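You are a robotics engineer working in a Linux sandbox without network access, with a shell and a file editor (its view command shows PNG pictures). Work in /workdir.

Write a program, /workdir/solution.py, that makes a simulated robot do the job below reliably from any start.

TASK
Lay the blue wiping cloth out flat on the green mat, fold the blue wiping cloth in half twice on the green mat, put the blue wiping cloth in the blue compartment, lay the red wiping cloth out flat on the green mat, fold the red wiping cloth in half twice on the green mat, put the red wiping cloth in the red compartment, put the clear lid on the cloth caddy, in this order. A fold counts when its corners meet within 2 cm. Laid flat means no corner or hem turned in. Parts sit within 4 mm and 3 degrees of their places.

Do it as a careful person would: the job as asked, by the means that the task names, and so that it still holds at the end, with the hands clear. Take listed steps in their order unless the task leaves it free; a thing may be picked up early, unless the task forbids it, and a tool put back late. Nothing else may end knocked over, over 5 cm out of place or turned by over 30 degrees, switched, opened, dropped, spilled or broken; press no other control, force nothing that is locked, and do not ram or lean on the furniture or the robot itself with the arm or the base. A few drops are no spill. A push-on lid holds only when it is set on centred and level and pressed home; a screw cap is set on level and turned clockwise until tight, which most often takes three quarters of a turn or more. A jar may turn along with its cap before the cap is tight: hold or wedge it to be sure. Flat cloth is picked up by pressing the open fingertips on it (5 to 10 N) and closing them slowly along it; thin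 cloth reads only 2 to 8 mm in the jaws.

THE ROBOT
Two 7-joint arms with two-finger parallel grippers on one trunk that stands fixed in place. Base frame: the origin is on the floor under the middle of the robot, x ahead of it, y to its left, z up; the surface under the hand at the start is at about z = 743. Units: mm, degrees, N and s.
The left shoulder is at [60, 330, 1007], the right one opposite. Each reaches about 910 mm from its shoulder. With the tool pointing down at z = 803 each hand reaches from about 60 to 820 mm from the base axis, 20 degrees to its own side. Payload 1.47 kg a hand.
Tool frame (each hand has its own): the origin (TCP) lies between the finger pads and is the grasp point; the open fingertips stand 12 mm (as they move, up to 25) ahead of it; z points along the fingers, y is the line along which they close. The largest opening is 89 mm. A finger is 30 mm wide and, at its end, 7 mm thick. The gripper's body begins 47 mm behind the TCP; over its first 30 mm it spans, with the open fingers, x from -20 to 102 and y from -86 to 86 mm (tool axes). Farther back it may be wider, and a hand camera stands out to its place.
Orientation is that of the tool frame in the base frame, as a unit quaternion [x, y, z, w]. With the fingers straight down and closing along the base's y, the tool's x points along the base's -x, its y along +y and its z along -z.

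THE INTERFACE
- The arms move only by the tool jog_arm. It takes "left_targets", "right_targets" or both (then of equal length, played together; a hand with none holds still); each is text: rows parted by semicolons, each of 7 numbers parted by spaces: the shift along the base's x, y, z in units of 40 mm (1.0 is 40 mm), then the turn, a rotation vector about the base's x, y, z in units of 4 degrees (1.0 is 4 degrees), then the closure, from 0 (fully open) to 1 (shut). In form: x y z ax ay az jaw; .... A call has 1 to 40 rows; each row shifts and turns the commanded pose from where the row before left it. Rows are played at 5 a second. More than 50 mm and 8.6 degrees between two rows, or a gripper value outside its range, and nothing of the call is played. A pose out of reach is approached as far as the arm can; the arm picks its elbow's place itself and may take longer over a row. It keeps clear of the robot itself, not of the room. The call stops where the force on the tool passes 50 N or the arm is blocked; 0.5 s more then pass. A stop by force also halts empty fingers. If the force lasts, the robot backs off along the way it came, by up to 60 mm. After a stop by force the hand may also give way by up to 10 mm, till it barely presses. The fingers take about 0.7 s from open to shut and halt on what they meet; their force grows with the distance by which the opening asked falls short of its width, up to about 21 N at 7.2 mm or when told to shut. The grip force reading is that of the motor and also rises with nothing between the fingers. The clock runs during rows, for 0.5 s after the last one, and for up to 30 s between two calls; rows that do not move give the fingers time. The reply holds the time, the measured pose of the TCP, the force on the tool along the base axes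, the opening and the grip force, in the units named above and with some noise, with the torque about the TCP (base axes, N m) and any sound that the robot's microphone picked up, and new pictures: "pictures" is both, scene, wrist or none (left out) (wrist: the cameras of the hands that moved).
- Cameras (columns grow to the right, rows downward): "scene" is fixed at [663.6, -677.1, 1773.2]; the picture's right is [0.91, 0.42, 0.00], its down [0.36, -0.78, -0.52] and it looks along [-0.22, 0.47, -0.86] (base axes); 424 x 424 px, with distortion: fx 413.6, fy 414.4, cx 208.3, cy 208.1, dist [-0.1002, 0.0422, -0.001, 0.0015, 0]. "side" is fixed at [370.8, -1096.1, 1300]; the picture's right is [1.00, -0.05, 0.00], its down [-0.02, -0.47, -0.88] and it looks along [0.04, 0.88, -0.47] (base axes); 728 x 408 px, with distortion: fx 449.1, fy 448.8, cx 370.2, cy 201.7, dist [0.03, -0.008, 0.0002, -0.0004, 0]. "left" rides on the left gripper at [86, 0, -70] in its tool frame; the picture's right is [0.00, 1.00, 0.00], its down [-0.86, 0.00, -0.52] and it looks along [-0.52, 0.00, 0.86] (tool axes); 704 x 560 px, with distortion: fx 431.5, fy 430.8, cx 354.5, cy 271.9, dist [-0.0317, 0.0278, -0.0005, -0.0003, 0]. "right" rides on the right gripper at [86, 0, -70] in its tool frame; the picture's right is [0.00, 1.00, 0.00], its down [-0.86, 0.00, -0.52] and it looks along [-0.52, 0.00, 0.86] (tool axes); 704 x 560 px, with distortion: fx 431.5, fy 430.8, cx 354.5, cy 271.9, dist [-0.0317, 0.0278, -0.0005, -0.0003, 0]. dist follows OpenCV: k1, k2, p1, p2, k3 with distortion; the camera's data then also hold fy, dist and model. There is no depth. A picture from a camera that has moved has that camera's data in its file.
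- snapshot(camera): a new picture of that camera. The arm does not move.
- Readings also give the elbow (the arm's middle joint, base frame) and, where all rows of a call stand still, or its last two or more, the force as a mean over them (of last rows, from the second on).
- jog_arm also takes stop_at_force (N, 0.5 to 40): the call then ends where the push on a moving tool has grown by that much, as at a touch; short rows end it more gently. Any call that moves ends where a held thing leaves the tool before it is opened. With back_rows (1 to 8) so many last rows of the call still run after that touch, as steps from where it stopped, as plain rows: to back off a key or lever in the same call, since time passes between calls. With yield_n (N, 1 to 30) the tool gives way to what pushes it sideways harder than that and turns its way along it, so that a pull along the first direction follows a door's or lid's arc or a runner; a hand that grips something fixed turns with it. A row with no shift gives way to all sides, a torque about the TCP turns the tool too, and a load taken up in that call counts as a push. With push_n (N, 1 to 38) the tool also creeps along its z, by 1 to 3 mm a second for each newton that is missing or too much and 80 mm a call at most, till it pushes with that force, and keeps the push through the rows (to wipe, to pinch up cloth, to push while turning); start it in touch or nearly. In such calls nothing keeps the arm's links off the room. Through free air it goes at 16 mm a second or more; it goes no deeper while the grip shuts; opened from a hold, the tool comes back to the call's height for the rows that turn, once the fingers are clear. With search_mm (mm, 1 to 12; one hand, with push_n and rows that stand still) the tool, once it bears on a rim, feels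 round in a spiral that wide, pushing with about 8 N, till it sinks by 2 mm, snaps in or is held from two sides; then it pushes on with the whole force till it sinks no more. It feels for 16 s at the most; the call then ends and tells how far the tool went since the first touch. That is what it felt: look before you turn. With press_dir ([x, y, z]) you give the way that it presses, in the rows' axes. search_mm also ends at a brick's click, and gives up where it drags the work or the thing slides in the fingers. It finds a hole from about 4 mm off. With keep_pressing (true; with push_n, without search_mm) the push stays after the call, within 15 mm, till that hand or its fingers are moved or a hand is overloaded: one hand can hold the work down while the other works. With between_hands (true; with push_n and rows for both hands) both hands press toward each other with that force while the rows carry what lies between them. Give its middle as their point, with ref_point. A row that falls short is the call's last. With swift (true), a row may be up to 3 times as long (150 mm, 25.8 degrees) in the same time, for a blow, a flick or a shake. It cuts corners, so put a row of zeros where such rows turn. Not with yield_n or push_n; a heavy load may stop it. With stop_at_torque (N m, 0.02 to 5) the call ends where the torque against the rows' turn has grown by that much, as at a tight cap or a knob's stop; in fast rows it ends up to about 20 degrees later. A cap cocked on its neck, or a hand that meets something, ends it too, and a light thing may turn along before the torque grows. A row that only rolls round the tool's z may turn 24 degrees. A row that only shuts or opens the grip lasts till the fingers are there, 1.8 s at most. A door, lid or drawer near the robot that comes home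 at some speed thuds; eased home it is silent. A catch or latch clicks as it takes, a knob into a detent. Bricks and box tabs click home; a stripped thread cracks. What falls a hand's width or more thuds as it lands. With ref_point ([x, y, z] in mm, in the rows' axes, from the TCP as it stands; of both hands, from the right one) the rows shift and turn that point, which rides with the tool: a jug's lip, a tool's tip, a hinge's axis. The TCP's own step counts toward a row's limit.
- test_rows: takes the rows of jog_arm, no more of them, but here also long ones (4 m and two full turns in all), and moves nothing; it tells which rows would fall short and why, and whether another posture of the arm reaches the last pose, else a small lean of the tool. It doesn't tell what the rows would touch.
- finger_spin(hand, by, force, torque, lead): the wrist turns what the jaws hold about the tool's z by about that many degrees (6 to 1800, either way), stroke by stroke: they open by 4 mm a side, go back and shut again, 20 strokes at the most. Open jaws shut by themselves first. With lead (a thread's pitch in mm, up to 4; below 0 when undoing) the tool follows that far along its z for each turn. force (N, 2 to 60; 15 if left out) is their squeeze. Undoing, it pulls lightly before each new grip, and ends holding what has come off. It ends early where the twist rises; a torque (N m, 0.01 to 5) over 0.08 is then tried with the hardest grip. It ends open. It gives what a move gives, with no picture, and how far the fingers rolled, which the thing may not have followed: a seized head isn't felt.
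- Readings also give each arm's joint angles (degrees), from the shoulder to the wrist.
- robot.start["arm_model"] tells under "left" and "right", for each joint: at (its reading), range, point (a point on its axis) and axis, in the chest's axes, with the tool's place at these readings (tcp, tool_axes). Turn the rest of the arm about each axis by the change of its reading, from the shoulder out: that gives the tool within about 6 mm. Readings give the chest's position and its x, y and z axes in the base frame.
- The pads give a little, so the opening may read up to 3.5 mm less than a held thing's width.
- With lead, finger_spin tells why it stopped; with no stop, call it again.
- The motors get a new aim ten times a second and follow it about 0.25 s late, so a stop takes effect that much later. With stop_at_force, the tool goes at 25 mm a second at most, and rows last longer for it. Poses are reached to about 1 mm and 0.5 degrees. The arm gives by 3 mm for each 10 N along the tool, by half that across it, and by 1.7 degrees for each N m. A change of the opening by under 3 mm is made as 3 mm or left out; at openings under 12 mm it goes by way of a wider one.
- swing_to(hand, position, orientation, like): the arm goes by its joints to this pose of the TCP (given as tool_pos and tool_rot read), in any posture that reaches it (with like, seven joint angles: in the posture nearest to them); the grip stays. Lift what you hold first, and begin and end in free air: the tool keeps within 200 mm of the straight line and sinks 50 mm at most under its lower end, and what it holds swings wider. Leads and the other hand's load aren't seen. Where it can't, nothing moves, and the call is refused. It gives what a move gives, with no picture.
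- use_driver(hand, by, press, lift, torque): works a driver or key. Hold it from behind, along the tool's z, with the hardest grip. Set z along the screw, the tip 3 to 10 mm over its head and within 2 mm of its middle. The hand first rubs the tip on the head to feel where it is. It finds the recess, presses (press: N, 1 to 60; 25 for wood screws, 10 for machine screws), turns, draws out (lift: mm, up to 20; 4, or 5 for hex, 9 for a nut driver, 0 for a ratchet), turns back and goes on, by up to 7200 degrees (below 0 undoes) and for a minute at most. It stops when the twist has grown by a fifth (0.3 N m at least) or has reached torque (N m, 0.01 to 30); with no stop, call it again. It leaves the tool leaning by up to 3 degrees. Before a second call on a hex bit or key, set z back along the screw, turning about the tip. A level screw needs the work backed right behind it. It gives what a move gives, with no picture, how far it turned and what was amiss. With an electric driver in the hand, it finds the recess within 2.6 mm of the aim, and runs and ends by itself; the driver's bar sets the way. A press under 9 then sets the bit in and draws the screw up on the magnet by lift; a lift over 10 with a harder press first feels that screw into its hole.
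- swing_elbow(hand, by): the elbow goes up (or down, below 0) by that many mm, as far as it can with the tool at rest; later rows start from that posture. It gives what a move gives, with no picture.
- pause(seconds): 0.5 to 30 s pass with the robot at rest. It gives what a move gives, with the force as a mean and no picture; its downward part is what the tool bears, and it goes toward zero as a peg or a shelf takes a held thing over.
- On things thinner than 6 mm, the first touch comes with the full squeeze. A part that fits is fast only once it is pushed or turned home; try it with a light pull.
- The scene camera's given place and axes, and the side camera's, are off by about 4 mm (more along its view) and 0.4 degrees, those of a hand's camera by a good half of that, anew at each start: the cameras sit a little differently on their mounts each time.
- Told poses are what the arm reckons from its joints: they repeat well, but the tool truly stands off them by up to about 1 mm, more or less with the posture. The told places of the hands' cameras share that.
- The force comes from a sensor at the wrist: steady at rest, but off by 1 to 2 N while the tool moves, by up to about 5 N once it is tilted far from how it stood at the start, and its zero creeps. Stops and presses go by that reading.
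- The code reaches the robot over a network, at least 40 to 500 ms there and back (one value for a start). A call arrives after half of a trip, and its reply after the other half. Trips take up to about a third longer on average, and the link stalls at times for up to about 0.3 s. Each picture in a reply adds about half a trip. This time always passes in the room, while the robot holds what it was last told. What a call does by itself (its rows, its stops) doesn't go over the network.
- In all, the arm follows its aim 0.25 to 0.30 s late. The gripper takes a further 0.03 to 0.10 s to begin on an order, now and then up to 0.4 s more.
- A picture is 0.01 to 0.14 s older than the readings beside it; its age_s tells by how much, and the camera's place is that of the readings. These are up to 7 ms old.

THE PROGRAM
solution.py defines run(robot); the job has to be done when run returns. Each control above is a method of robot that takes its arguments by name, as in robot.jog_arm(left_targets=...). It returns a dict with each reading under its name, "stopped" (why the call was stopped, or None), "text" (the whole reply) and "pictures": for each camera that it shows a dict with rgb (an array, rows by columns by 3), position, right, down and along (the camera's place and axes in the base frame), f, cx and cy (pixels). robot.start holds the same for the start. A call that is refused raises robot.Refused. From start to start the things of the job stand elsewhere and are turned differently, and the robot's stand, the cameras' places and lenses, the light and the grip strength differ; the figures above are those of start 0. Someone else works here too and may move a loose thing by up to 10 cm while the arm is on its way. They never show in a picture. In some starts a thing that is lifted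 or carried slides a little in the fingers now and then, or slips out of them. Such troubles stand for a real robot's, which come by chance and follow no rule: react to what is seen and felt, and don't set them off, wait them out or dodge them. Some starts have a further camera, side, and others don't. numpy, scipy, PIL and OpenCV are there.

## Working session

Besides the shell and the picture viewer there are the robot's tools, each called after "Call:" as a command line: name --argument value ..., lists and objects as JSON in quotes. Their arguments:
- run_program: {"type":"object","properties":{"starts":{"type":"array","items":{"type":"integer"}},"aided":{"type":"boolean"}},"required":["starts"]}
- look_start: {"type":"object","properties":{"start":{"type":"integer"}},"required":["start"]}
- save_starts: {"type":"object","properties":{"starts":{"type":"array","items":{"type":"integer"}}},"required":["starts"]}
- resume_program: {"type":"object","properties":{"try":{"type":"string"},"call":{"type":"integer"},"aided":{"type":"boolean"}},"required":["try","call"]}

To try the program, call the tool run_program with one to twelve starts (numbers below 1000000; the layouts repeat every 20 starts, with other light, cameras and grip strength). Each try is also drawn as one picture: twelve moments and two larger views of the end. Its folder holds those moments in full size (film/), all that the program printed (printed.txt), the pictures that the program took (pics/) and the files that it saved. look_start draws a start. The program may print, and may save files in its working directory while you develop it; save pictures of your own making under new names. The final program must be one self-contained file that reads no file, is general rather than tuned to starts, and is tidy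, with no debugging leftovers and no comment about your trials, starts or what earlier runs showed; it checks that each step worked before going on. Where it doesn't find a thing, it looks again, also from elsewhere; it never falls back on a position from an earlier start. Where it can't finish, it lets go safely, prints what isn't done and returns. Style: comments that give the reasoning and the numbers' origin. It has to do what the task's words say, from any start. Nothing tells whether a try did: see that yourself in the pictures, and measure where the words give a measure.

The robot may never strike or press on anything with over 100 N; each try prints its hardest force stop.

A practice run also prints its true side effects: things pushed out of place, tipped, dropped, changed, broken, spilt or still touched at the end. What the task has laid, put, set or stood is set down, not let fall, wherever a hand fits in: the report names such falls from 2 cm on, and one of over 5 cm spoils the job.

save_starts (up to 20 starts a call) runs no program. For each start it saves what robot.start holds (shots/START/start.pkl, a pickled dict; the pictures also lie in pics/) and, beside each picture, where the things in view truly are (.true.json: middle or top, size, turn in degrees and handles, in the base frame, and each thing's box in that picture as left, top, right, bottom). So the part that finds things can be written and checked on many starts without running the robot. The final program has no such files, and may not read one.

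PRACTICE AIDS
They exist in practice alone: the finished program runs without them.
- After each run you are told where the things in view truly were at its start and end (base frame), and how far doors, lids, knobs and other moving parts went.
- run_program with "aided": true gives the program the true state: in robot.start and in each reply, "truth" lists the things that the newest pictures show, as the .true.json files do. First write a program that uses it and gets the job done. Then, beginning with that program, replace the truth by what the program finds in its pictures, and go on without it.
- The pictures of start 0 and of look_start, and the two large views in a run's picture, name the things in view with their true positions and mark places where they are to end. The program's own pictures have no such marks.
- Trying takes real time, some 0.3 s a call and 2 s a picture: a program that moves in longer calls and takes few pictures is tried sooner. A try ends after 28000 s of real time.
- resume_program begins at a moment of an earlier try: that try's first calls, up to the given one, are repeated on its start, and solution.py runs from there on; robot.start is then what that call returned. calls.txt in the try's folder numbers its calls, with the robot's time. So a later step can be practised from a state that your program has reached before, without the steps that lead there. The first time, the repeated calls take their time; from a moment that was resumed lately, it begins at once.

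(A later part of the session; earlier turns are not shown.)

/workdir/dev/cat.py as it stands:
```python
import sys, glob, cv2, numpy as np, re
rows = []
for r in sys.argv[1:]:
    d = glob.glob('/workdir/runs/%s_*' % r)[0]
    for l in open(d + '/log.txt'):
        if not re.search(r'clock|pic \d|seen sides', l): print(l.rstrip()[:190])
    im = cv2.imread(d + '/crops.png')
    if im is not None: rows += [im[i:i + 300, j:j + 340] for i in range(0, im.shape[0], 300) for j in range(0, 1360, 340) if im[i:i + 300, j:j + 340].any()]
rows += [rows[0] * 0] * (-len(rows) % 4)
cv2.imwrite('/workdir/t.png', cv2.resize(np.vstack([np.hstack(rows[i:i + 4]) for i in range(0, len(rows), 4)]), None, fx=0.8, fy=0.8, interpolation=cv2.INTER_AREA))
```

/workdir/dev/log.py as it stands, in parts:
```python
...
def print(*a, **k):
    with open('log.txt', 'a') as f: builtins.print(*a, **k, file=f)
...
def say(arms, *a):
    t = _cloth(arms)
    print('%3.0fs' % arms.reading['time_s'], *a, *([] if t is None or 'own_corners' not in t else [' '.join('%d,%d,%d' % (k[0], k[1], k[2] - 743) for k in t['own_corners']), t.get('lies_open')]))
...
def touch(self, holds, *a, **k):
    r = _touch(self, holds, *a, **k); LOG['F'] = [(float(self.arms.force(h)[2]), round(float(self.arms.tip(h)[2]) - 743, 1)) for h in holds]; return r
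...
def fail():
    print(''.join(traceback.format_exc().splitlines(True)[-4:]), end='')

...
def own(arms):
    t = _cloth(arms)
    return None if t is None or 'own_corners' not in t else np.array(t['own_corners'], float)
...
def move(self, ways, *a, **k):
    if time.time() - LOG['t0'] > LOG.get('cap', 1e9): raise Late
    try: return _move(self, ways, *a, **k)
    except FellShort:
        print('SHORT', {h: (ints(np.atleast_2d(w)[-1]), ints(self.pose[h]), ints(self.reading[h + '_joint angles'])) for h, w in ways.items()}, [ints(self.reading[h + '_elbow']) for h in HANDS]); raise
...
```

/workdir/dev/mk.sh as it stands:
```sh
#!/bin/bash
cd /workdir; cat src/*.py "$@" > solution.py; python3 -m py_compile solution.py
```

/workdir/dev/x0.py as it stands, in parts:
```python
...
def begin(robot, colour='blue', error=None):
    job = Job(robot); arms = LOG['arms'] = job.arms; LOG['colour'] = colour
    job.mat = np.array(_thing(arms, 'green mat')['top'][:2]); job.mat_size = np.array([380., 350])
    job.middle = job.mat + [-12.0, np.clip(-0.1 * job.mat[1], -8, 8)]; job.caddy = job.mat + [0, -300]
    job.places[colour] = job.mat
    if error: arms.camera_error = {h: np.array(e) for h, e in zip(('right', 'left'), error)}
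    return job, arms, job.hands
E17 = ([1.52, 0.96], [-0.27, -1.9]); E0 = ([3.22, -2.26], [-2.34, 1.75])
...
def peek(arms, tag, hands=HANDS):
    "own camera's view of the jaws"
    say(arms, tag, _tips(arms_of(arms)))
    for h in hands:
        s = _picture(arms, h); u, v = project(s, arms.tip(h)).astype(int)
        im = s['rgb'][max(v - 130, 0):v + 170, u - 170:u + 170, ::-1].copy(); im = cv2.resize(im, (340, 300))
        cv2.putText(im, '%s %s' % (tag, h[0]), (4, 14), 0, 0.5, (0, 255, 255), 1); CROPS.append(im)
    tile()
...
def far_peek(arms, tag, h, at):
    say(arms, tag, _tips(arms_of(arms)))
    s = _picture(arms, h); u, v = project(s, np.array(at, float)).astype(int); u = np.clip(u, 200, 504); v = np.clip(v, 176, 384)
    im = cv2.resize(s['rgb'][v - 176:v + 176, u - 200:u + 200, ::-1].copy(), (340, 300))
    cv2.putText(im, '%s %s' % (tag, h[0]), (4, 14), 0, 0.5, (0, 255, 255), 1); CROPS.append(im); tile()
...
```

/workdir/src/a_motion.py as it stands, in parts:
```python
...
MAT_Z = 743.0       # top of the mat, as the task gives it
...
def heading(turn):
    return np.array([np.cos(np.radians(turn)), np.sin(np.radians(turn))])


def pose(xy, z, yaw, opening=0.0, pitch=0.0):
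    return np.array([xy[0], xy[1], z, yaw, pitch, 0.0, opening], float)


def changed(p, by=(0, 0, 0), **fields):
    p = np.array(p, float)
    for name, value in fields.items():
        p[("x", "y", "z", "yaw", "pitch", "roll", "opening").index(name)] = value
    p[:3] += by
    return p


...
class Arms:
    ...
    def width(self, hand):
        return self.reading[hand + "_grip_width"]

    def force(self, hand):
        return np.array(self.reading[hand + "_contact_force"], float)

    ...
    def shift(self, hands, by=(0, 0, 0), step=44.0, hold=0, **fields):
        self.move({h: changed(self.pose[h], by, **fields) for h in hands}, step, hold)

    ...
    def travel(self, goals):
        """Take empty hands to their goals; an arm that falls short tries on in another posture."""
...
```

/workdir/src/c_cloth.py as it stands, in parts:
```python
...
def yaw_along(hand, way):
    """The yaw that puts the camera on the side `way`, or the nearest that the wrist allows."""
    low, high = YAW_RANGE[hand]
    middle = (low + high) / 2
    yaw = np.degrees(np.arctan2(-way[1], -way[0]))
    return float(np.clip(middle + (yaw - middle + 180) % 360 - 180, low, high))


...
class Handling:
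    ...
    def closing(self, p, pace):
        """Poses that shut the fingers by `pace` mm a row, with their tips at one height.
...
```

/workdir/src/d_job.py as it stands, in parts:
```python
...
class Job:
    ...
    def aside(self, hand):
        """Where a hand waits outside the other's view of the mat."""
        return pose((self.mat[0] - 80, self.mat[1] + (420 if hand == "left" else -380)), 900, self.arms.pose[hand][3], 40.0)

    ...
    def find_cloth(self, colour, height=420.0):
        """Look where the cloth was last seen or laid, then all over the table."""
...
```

View /workdir/t.png

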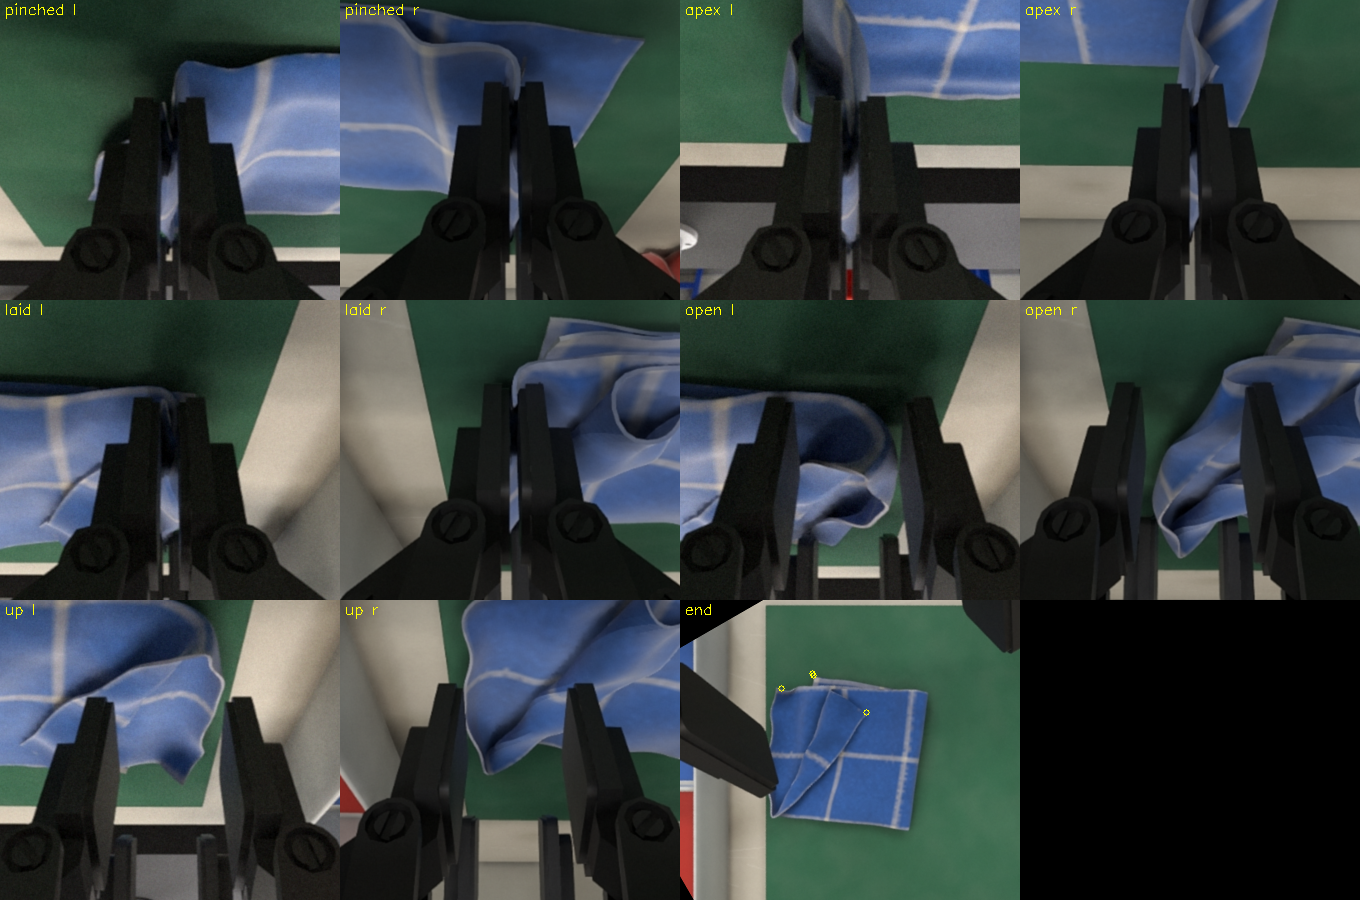

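```bash
cd /workdir; R=165 PLAIN=1 python3 dev/show.py 6 300 $(ls runs/053_start30/k_{27,28,29,30,31,32,33,34,35,36,37,38}.pkl runs/053_start1/k_{09,10,11,12,15,16,17,18,19,20}.pkl runs/053_start12/k_{13,14}.pkl); grep -h -A1 "<< lay_by_hem" runs/053_start30/log.txt | grep -v "^--" | tail -28 | cut -c1-100 | grep -v pic;  grep -h "seen" runs/053_start30/log.txt | tail -14; grep -h "R hem" runs/053_start30/log.txt | tail -14
```

```text
522s << lay_by_hem 572,167,1 554,-92,10 294,-98,3 300,177,2 0.98
549s << lay_by_hem 575,174,1 563,-85,10 303,-95,3 307,179,2 0.97
578s << lay_by_hem 573,168,1 555,-91,10 293,-96,3 302,179,3 0.98
606s << lay_by_hem 576,176,1 566,-84,10 308,-97,3 305,178,3 0.98
635s << lay_by_hem 575,172,1 563,-88,10 305,-97,3 304,175,3 0.99
661s << lay_by_hem 571,178,1 561,-83,10 303,-95,3 300,179,4 0.98
688s << lay_by_hem 577,175,1 567,-85,10 309,-96,3 312,177,1 0.97
713s << lay_by_hem 575,175,1 561,-86,10 304,-95,2 305,178,3 0.99
738s << lay_by_hem 574,176,1 563,-84,10 302,-97,3 306,178,2 0.98
766s << lay_by_hem 578,178,1 569,-82,10 308,-97,3 313,178,1 0.98
794s << lay_by_hem 578,179,1 567,-81,10 318,-97,2 309,177,3 0.96
822s << lay_by_hem 578,178,1 568,-83,10 312,-98,2 310,177,1 0.96
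852s << lay_by_hem 570,179,1 566,-82,10 308,-102,3 299,174,2 0.98
879s << lay_by_hem 579,177,1 568,-83,10 320,-99,2 307,177,3 0.95
     seen sides [275, 272, 271, 276] cut 11 dent 8 skew -5 area 0.973 at [430, 37] -1
     seen sides [274, 273, 271, 275] cut 12 dent 8 skew -5 area 0.971 at [437, 42] +0
     seen sides [276, 271, 274, 276] cut 12 dent 8 skew -5 area 0.978 at [431, 39] -1
     seen sides [276, 273, 268, 274] cut 11 dent 8 skew -2 area 0.976 at [439, 42] +1
     seen sides [277, 273, 269, 273] cut 12 dent 8 skew -3 area 0.975 at [437, 39] +0
     seen sides [276, 273, 270, 275] cut 11 dent 8 skew -2 area 0.976 at [434, 43] +1
     seen sides [267, 273, 268, 273] cut 12 dent 8 skew -6 area 0.971 at [440, 41] +0
     seen sides [273, 274, 268, 275] cut 11 dent 8 skew -5 area 0.976 at [436, 42] -0
     seen sides [272, 273, 273, 275] cut 11 dent 8 skew -9 area 0.978 at [436, 42] +0
     seen sides [268, 273, 273, 274] cut 11 dent 8 skew -10 area 0.973 at [442, 43] +1
     seen sides [273, 273, 260, 274] cut 11 dent 8 skew -4 area 0.958 at [442, 46] +1
     seen sides [272, 274, 265, 274] cut 12 dent 8 skew -7 area 0.967 at [442, 43] +1
     seen sides [274, 274, 268, 276] cut 11 dent 8 skew -5 area 0.976 at [436, 42] +2
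     seen sides [276, 273, 258, 277] cut 11 dent 7 skew -1 area 0.962 at [443, 44] +2
R hem back=0 hstep=30 way -1 0.51 -> 0.98 
R hem back=12 hstep=44 way -1 0.98 -> 0.97 
R hem back=6 hstep=30 way -1 0.97 -> 0.98 
R hem back=12 hstep=30 way -1 0.98 -> 0.98 
R hem back=12 hstep=30 way -1 0.98 -> 0.99 
R hem back=12 hstep=30 way -1 0.99 -> 0.98 
R hem back=12 hstep=44 way -1 0.98 -> 0.97 
R hem back=6 hstep=30 way -1 0.97 -> 0.99 
R hem back=6 hstep=44 way -1 0.99 -> 0.98 
R hem back=12 hstep=30 way -1 0.98 -> 0.98 
R hem back=12 hstep=30 way -1 0.98 -> 0.96 
R hem back=6 hstep=44 way -1 0.96 -> 0.96 
R hem back=0 hstep=30 way -1 0.96 -> 0.98 
R hem back=12 hstep=44 way -1 0.98 -> 0.95 
```

View /workdir/t.png

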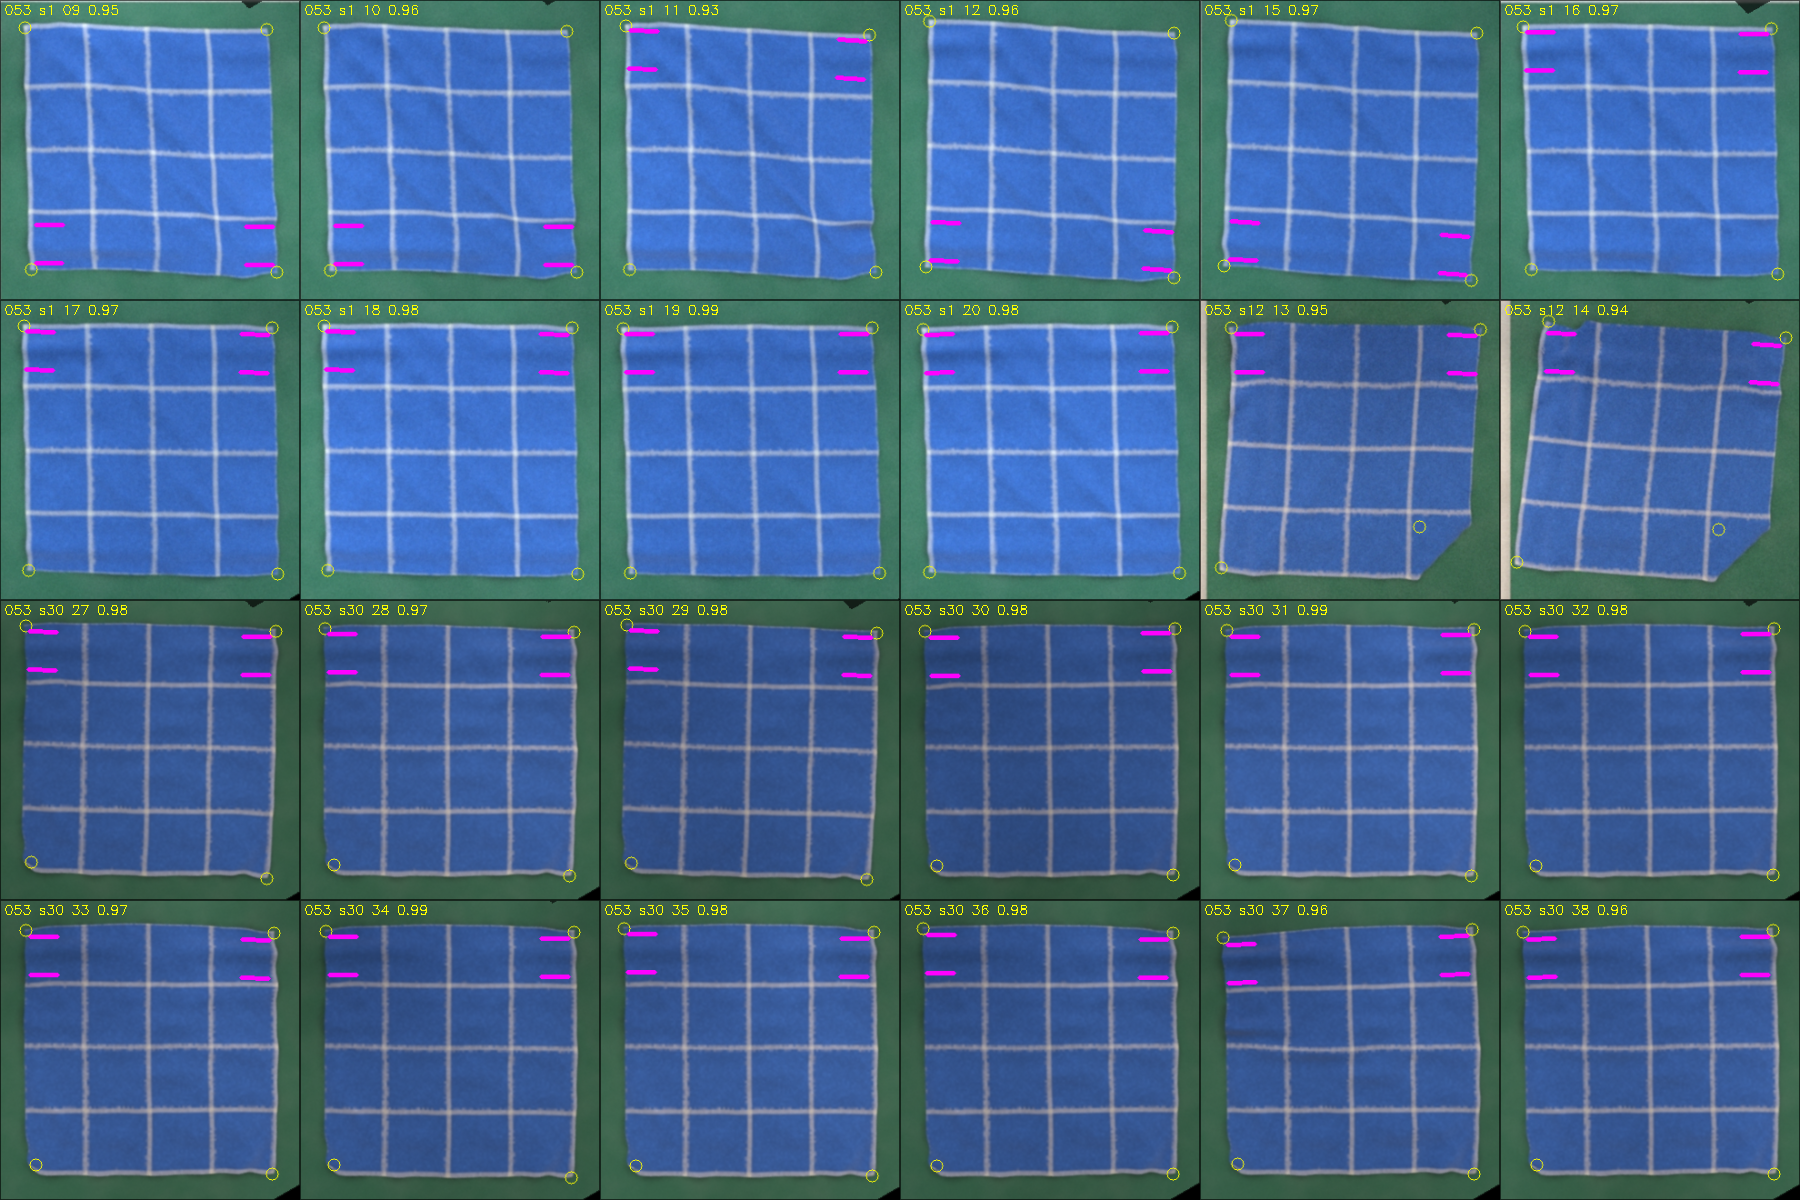

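```bash
cd /workdir; cat > dev/x7.py <<'E'
def side(job, tag, hand, at, yaw):
    arms = job.arms
    p = pose(at[:2] + 75 * heading(yaw) * 0, MAT_Z + 45, yaw, 89.0, 15.0)
    arms.travel({hand: changed(p, (*(35 * heading(yaw)), 0))})
    far_peek(arms, tag, hand, [at[0], at[1], MAT_Z + 5])
def run(robot):
    job, arms, hands = begin(robot, error=E17)
    try:
        job.find_cloth('blue')
        k = own(arms); near = k[np.argsort(k[:, 0])[:2]]; L, R = near[np.argsort(-near[:, 1])]
        for hand, c, s, shut in (('left', L, 1, 0.0), ('right', R, -1, 1.6)):
            yaw = yaw_along(hand, (0, -s)); spot = c[:2] + [15, -16 * s]
            p = hands.touch({hand: pose(spot, MAT_Z, yaw, 22.0)}, 6.0)[hand]
            way = [changed(q, opening=max(q[6], shut)) for q in hands.closing(p, 5.0)]
            arms.move({hand: way + [changed(way[-1], (-4, 0, 8)), changed(way[-1], (-8, 0, 22))]}, hold=2)
            print('held', arms.width(hand), arms.reading[hand + '_grip_force']); peek(arms, 'held', [hand])
            arms.move({hand: [changed(arms.pose[hand], opening=60.0)] * 4}); say(arms, 'open')
            side(job, 'free', hand, c, yaw)
            arms.reading.update(robot.pause(seconds=4)); say(arms, 'later')
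            # iron it outward
            p = hands.touch({hand: pose(c[:2] + [45, -12 * s], MAT_Z, yaw, 0.0)}, 2.0)[hand]
            q = changed(p, z=MAT_Z + 4)
            arms.move({hand: [q, changed(q, (-40, 0, 0)), changed(p, (-40, 0, -2.5))]}, 8.0, hold=10); say(arms, 'pressed', arms.force(hand))
            arms.shift([hand], (0, 0, 40)); say(arms, 'lifted')
            side(job, 'ironed', hand, c, yaw)
            arms.travel({hand: job.aside(hand)})
    except Exception: fail()
E
DEV="dev/log.py dev/x0.py dev/x7.py" python3 dev/dry.py "run(job.robot)" runs/026_start0/k_19.pkl; tail -5 /tmp/dry/log.txt; dev/mk.sh dev/log.py dev/x0.py dev/x7.py
```

```text
runs/026_start0/k_19.pkl ok 0s
 48s free  551,-98,1 545,173,1 282,167,13 289,-96,14 0.95
 48s later 551,-98,1 545,173,1 282,167,13 289,-96,14 0.95
 55s pressed [0.         0.         9.57669034] 551,-98,1 545,173,1 282,167,13 289,-96,14 0.95
 56s lifted 551,-98,1 545,173,1 282,167,13 289,-96,14 0.95
 58s ironed  551,-98,1 545,173,1 282,167,13 289,-96,14 0.95
```

Call:
resume_program --try "028_start17" --call 47 --aided true

```text
start 17: the program ran to its end; ended at 184 s after 35 calls; force stops 0; side effects: none; picture: runs/054_start17/film.png
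truly, at the start (base frame, mm): blue wiping cloth middle [405.0, 321.0, 760.0], its own corners [[373.0, 414.0, 741.0], [381.0, 323.0, 741.0], [357.0, 247.0, 753.0], [505.0, 359.0, 742.0]], 28% lying open; green mat top [489.0, 95.0, 743.0], turned -90.0 degrees; blue compartment top [394.0, -210.0, 744.0], turned -90.0 degrees; red wiping cloth middle [690.0, 369.0, 758.0], its own corners [[601.0, 394.0, 756.0], [668.0, 355.0, 741.0], [662.0, 307.0, 744.0], [713.0, 466.0, 741.0]], 24% lying open; red compartment top [575.0, -210.0, 744.0], turned -90.0 degrees; clear lid middle [540.0, -446.0, 758.0], turned 99.0 degrees; cloth caddy middle [484.0, -210.0, 765.0], turned -90.0 degrees
truly, at the end (base frame, mm): blue wiping cloth middle [490.0, 79.0, 745.0], its own corners [[352.0, -54.0, 748.0], [625.0, -60.0, 744.0], [629.0, 213.0, 744.0], [354.0, 216.0, 744.0]], 98% lying open; green mat top [489.0, 95.0, 743.0], turned -90.0 degrees; blue compartment top [394.0, -210.0, 744.0], turned -90.0 degrees; red wiping cloth middle [690.0, 369.0, 758.0], its own corners [[601.0, 394.0, 756.0], [668.0, 355.0, 741.0], [662.0, 307.0, 744.0], [713.0, 466.0, 741.0]], 24% lying open; red compartment top [575.0, -210.0, 744.0], turned -90.0 degrees; clear lid middle [540.0, -446.0, 758.0], turned 99.0 degrees; cloth caddy middle [484.0, -210.0, 765.0], turned -90.0 degrees
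```

```bash
cd /workdir; python3 dev/cat.py 054; cp runs/054_*/crops.png t.png
```

```text
held 0.0 22.7
131s held l(370,198,21)w0.0 355,-53,5 625,-60,1 629,213,1 356,214,1 0.98
133s open 355,-53,5 625,-60,1 629,213,1 356,214,1 0.98
135s free  355,-53,5 625,-60,1 629,213,1 356,214,1 0.98
140s later 355,-53,5 625,-60,1 629,213,1 356,214,1 0.98
148s pressed [-0.8  1.   8.5] 355,-53,5 625,-60,1 629,213,1 353,215,1 0.98
149s lifted 355,-53,5 625,-60,1 629,213,1 354,216,1 0.98
151s ironed  355,-53,5 625,-60,1 629,213,1 354,216,1 0.98
held 0.0 23.2
161s held  353,-53,5 625,-59,1 629,213,1 354,216,1 0.98
163s open 353,-53,5 625,-59,1 629,213,1 354,216,1 0.98
165s free  353,-53,5 625,-59,1 629,213,1 354,216,1 0.98
170s later 353,-53,5 625,-59,1 629,213,1 354,216,1 0.98
178s pressed [-0.8 -0.5  7.8] 351,-53,1 625,-60,1 629,213,1 354,216,1 0.98
179s lifted 352,-54,5 625,-60,1 629,213,1 354,216,1 0.98
181s ironed  352,-54,5 625,-60,1 629,213,1 354,216,1 0.98
```

View /workdir/t.png

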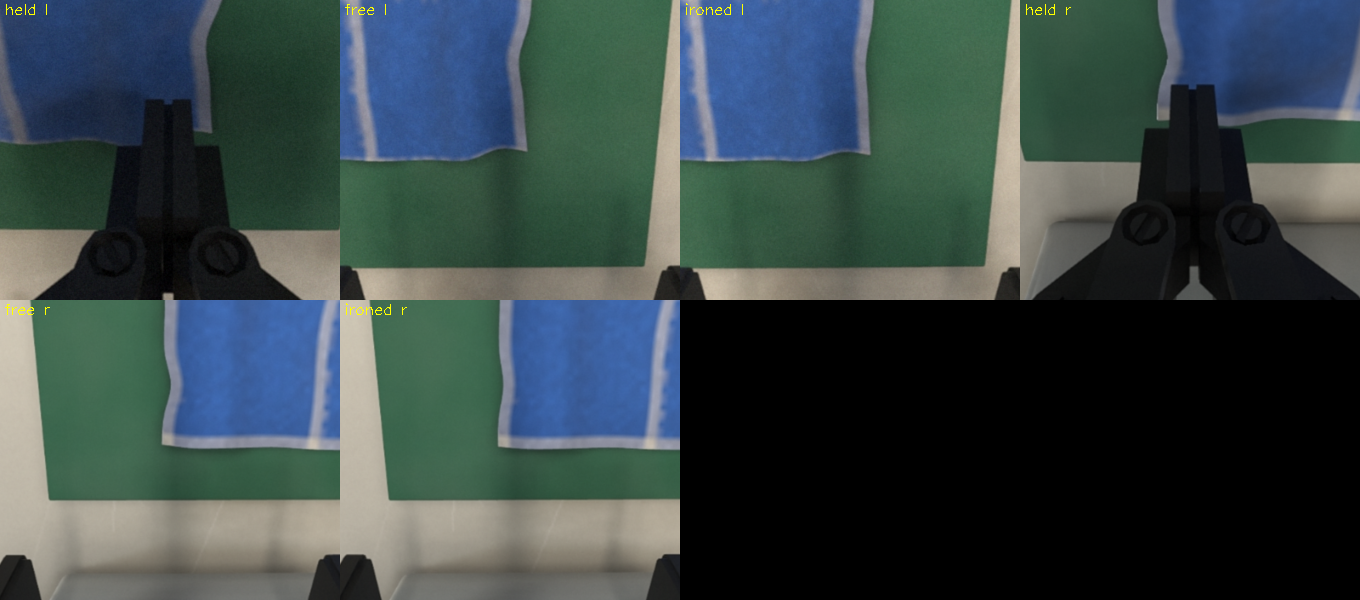

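```bash
cd /workdir
for s in 11 22 33; do echo "== $s"; grep -vE "clock|mat" runs/053_start$s/log.txt | cut -c1-150 | head -42; done; R=215 python3 dev/show.py 7 260 runs/053_start11/k_{04,05,06,07,08,09,10,11,12,13,14,15,16,17}.pkl runs/053_start22/k_{04,05,06,07,08,09,10,11,12,13,14,15,16,17}.pkl runs/053_start33/k_{04,05,06,07,08,09,10,11,12,13,14,15,16,17}.pkl
```

```text
== 11
/workdir/runs/053_start11
  4s pic 1 right 341,481,4 337,370,-2 363,247,-2 463,410,0 0.3
  9s pic 2 right 341,481,4 337,370,-2 363,247,-2 463,410,0 0.3
 13s pic 3 left 341,481,4 337,370,-2 363,247,-2 463,410,0 0.3
 16s pic 4 left 341,481,4 337,370,-2 363,247,-2 463,410,0 0.3
     seen sides [165, 119, 166, 131] cut 63 dent 37 skew 68 area 0.258 at [388, 353] -38
     hem way None
 16s >> unfurl 341,481,4 337,370,-2 363,247,-2 463,410,0 0.3
     pinch l [345, 446] y115 w4.0 F [(7.6, 0.2)]
 33s pic 5 right 439,136,379 445,126,274 414,77,109 511,42,231 0.12
 36s    hang l(347,-113,306)w3.6 349,-63,310 355,-74,206 321,-121,40 424,-139,164 0.12
 42s    laid l(348,322,9)w3.6 353,372,12 327,278,-2 317,116,1 439,182,8 0.31
 45s pic 6 right 353,372,12 327,278,-2 317,116,1 439,182,8 0.31
     pinch r [306, 129] y-273 w4.8 F [(6.5, 3.4)]
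 62s pic 7 right 352,372,11 325,274,-2 308,105,1 428,160,8 0.31
     pinch r [298, 114] y-283 w5.2 F [(5.4, 3.6)]
 79s pic 8 right 352,372,10 321,273,-2 293,100,1 415,143,8 0.31
     pinch r [305, 125] y-300 w4.4 F [(4.3, 2.8)]
span 211
 95s    hang l(184,146,259)w3.6 r(185,-64,258)w4.4 185,196,261 200,96,131 186,-91,253 197,-22,175 0.15
100s    laid l(556,146,9)w3.6 r(554,-63,6)w4.4 562,195,12 506,74,1 556,-90,1 503,-16,1 0.26
107s pic 9 right 571,191,24 498,71,1 529,-89,1 498,-20,1 0.32
110s pic 10 right 571,191,24 498,71,1 529,-89,1 498,-20,1 0.32
     seen sides [155, 554, 259, 197] cut 41 dent 48 skew 93 area 0.303 at [536, 52] -4
     hem way None
110s >> unfurl 571,191,24 498,71,1 529,-89,1 498,-20,1 0.32
     pinch l [527, -80] y82 w4.0 F [(3.0, 2.4)]
128s pic 11 right 422,177,133 468,124,182 435,89,372 460,100,273 0.12
132s    hang l(346,-114,232)w4.0 334,-4,1 377,-78,39 345,-110,228 373,-98,130 0.13
136s    laid l(347,232,10)w4.0 350,137,5 373,155,1 348,236,5 411,201,11 0.3
142s pic 12 right 349,138,4 373,160,1 341,234,23 407,208,11 0.31
     seen sides [115, 152, 115, 189] cut 22 dent 14 skew -21 area 0.295 at [344, 198] -21
     hem way None
142s >> unfurl 349,138,4 373,160,1 341,234,23 407,208,11 0.31
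     pinch l [398, 241] y64 w4.8 F [(7.4, 1.4)]
162s pic 13 right 456,37,180 473,73,294 409,100,264 450,62,379 0.13
166s    hang l(346,-114,232)w4.8 375,-162,48 383,-130,151 320,-99,120 360,-138,237 0.13
171s    laid l(347,232,9)w4.8 398,63,1 395,161,1 318,167,1 361,210,16 0.25
177s pic 14 right 399,57,1 409,153,1 317,165,1 377,209,22 0.29
     seen sides [86, 207, 118, 157] cut 21 dent 40 skew 36 area 0.273 at [344, 169] -1
     hem way None
177s >> unfurl 399,57,1 409,153,1 317,165,1 377,209,22 0.29
== 22
/workdir/runs/053_start22
  4s pic 1 right 283,380,0 291,293,-2 276,185,1 418,328,-1 0.3
  8s pic 2 right 283,380,0 291,293,-2 276,185,1 418,328,-1 0.3
 12s pic 3 left 283,380,0 291,293,-2 276,185,1 418,328,-1 0.3
 14s pic 4 left 283,380,0 291,293,-2 276,185,1 418,328,-1 0.3
     seen sides [143, 164, 79, 187] cut 34 dent 58 skew 8 area 0.265 at [337, 259] -23
     hem way None
 14s >> unfurl 283,380,0 291,293,-2 276,185,1 418,328,-1 0.3
     pinch l [284, 325] y60 w3.6 F [(10.4, 0.1)]
 30s pic 5 right 398,133,396 410,42,331 414,8,185 418,64,245 0.13
 33s    hang l(350,-117,231)w3.6 309,-67,252 321,-159,188 323,-196,42 334,-130,100 0.14
 37s    laid l(350,229,7)w3.6 316,291,36 289,180,6 352,9,1 327,125,11 0.3
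 43s pic 6 right 373,321,-2 285,169,1 351,7,1 327,125,13 0.38
     seen sides [166, 185, 145, 173] cut 43 dent 17 skew -122 area 0.351 at [356, 160] +26
     hem way None
 43s >> unfurl 373,321,-2 285,169,1 351,7,1 327,125,13 0.38
     pinch l [366, 37] y117 w2.3 F [(6.4, 2.6)]
 61s pic 7 right 412,151,32 419,54,145 429,62,368 396,52,149 0.11
 64s    hang l(351,-117,339)w2.3 321,-46,1 331,-139,110 340,-138,334 308,-141,113 0.1
 70s    laid l(350,358,8)w2.3 265,166,1 390,169,12 339,339,7 375,165,10 0.31
 73s pic 8 right 265,166,1 390,169,12 339,339,7 375,165,10 0.31
     pinch r [396, 196] y-172 w6.0 F [(7.4, 4.6)]
 84s pic 9 right 288,154,1 411,168,5 339,339,5 393,168,5 0.32
     pinch r [414, 178] y-258 w3.9 F [(4.3, 4.1)]
 98s pic 10 right 283,151,1 416,155,12 339,339,4 402,154,12 0.32
     pinch r [410, 176] y-259 w3.6 F [(4.3, 4.2)]
span 196
112s    hang l(184,137,258)w2.3 r(185,-59,257)w3.6 199,-90,38 186,-79,264 172,118,255 185,-79,259 0.13
117s    laid l(555,134,6)w2.3 r(555,-57,4)w3.6 352,-96,1 555,-77,12 545,113,4 554,-77,7 0.37
124s pic 11 right 347,-101,1 536,-77,10 516,130,34 531,-74,5 0.38
     seen sides [175, 60, 225, 341] cut 13 dent 20 skew -6 area 0.369 at [493, 0] -36
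     hem way 1
     pinch l [542, 130] y91 w4.4 r [535, -62] y-269 w5.7 F [(5.8, 2.5), (6.3, 3.3)]
138s    hang l(185,135,253)w4.4 r(184,-56,253)w5.7 180,-114,78 186,-70,263 177,137,243 183,-67,254 0.12
143s    laid l(549,134,5)w4.4 r(549,-56,5)w5.7 388,-129,1 552,-70,15 538,137,2 549,-66,7 0.35
146s << lay_by_hem 391,-124,1 570,-71,11 538,133,14 558,-70,4 0.4
151s pic 12 right 391,-124,1 570,-71,11 538,133,14 558,-70,4 0.4
     seen sides [201, 43, 219, 354] cut 27 dent 17 skew 8 area 0.377 at [518, -6] -31
R hem back=0 hstep=30 way 1 0.38 -> 0.4 
     hem way None
151s >> unfurl 391,-124,1 570,-71,11 538,133,14 558,-70,4 0.4
     pinch l [573, -64] y102 w4.7 F [(4.9, 2.9)]
== 33
/workdir/runs/053_start33
  4s pic 1 right 310,419,-2 305,341,-2 290,253,9 418,352,-2 0.27
  9s pic 2 right 310,419,-2 305,341,-2 290,253,9 418,352,-2 0.27
 13s pic 3 left 310,419,-2 305,341,-2 290,253,9 418,352,-2 0.27
 16s pic 4 left 310,419,-2 305,341,-2 290,253,9 418,352,-2 0.27
     seen sides [82, 156, 130, 166] cut 41 dent 59 skew 1 area 0.238 at [342, 311] +15
     hem way None
 16s >> unfurl 310,419,-2 305,341,-2 290,253,9 418,352,-2 0.27
     pinch l [303, 378] y57 w6.1 F [(7.1, -0.2)]
 32s pic 5 right 438,161,394 434,51,356 464,1,206 418,73,245 0.13
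 35s    hang l(349,-115,231)w6.1 348,-39,251 344,-149,213 365,-189,62 327,-126,102 0.13
 40s    laid l(349,232,7)w6.1 367,307,34 359,195,1 408,30,1 345,152,1 0.22
 46s pic 6 right 407,304,0 354,196,1 408,29,1 345,152,1 0.29
     seen sides [79, 246, 71, 234] cut 41 dent 34 skew 24 area 0.267 at [381, 166] +14
     hem way None
 46s >> unfurl 407,304,0 354,196,1 408,29,1 345,152,1 0.29
     pinch l [419, 62] y123 w0.0 F [(5.6, 2.0)]
    ~~~~~~~~~~~~~~~~^^^^^^^
  File "solution.py", line 775, in check_holds
    raise Trouble("the %s hand holds no cloth" % h)
<run_path>.Trouble: the left hand holds no cloth
 57s >> recover 405,307,3 354,197,1 387,23,1 344,152,1 0.3
 67s pic 7 left 405,307,3 354,197,1 387,23,1 344,152,1 0.3
     seen sides [76, 256, 61, 282] cut 33 dent 30 skew -19 area 0.269 at [376, 166] +11
     hem way None
 67s >> unfurl 405,307,3 354,197,1 387,23,1 344,152,1 0.3
     pinch l [404, 54] y114 w0.0 F [(5.6, 2.0)]
    ~~~~~~~~~~~~~~~~^^^^^^^
  File "solution.py", line 775, in check_holds
    raise Trouble("the %s hand holds no cloth" % h)
<run_path>.Trouble: the left hand holds no cloth
 74s >> recover 404,309,3 354,197,1 367,22,1 343,152,1 0.3
 82s pic 8 left 404,309,3 354,197,1 367,22,1 343,152,1 0.3
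     seen sides [121, 267, 62, 189] cut 25 dent 30 skew -42 area 0.271 at [373, 164] +8
     hem way 1
     pinch l [372, 281] y95 w3.2 r [391, 59] y-265 w3.2 F [(6.6, -1.5), (8.9, 2.6)]
 98s    hang l(185,151,253)w3.2 r(185,-69,253)w3.2 198,175,244 174,76,95 159,-102,242 184,-8,118 0.18
103s    laid l(548,151,2)w3.2 r(549,-68,4)w3.2 561,177,1 454,60,1 523,-105,1 454,8,1 0.36
107s << lay_by_hem 600,177,1 469,66,1 551,-116,1 462,15,1 0.4
112s pic 9 right 600,177,1 469,66,1 551,-116,1 462,15,1 0.4
     seen sides [167, 304, 208, 69] cut 14 dent 26 skew 38 area 0.383 at [523, 51] -6
R hem back=0 hstep=30 way 1 0.3 -> 0.4 
```

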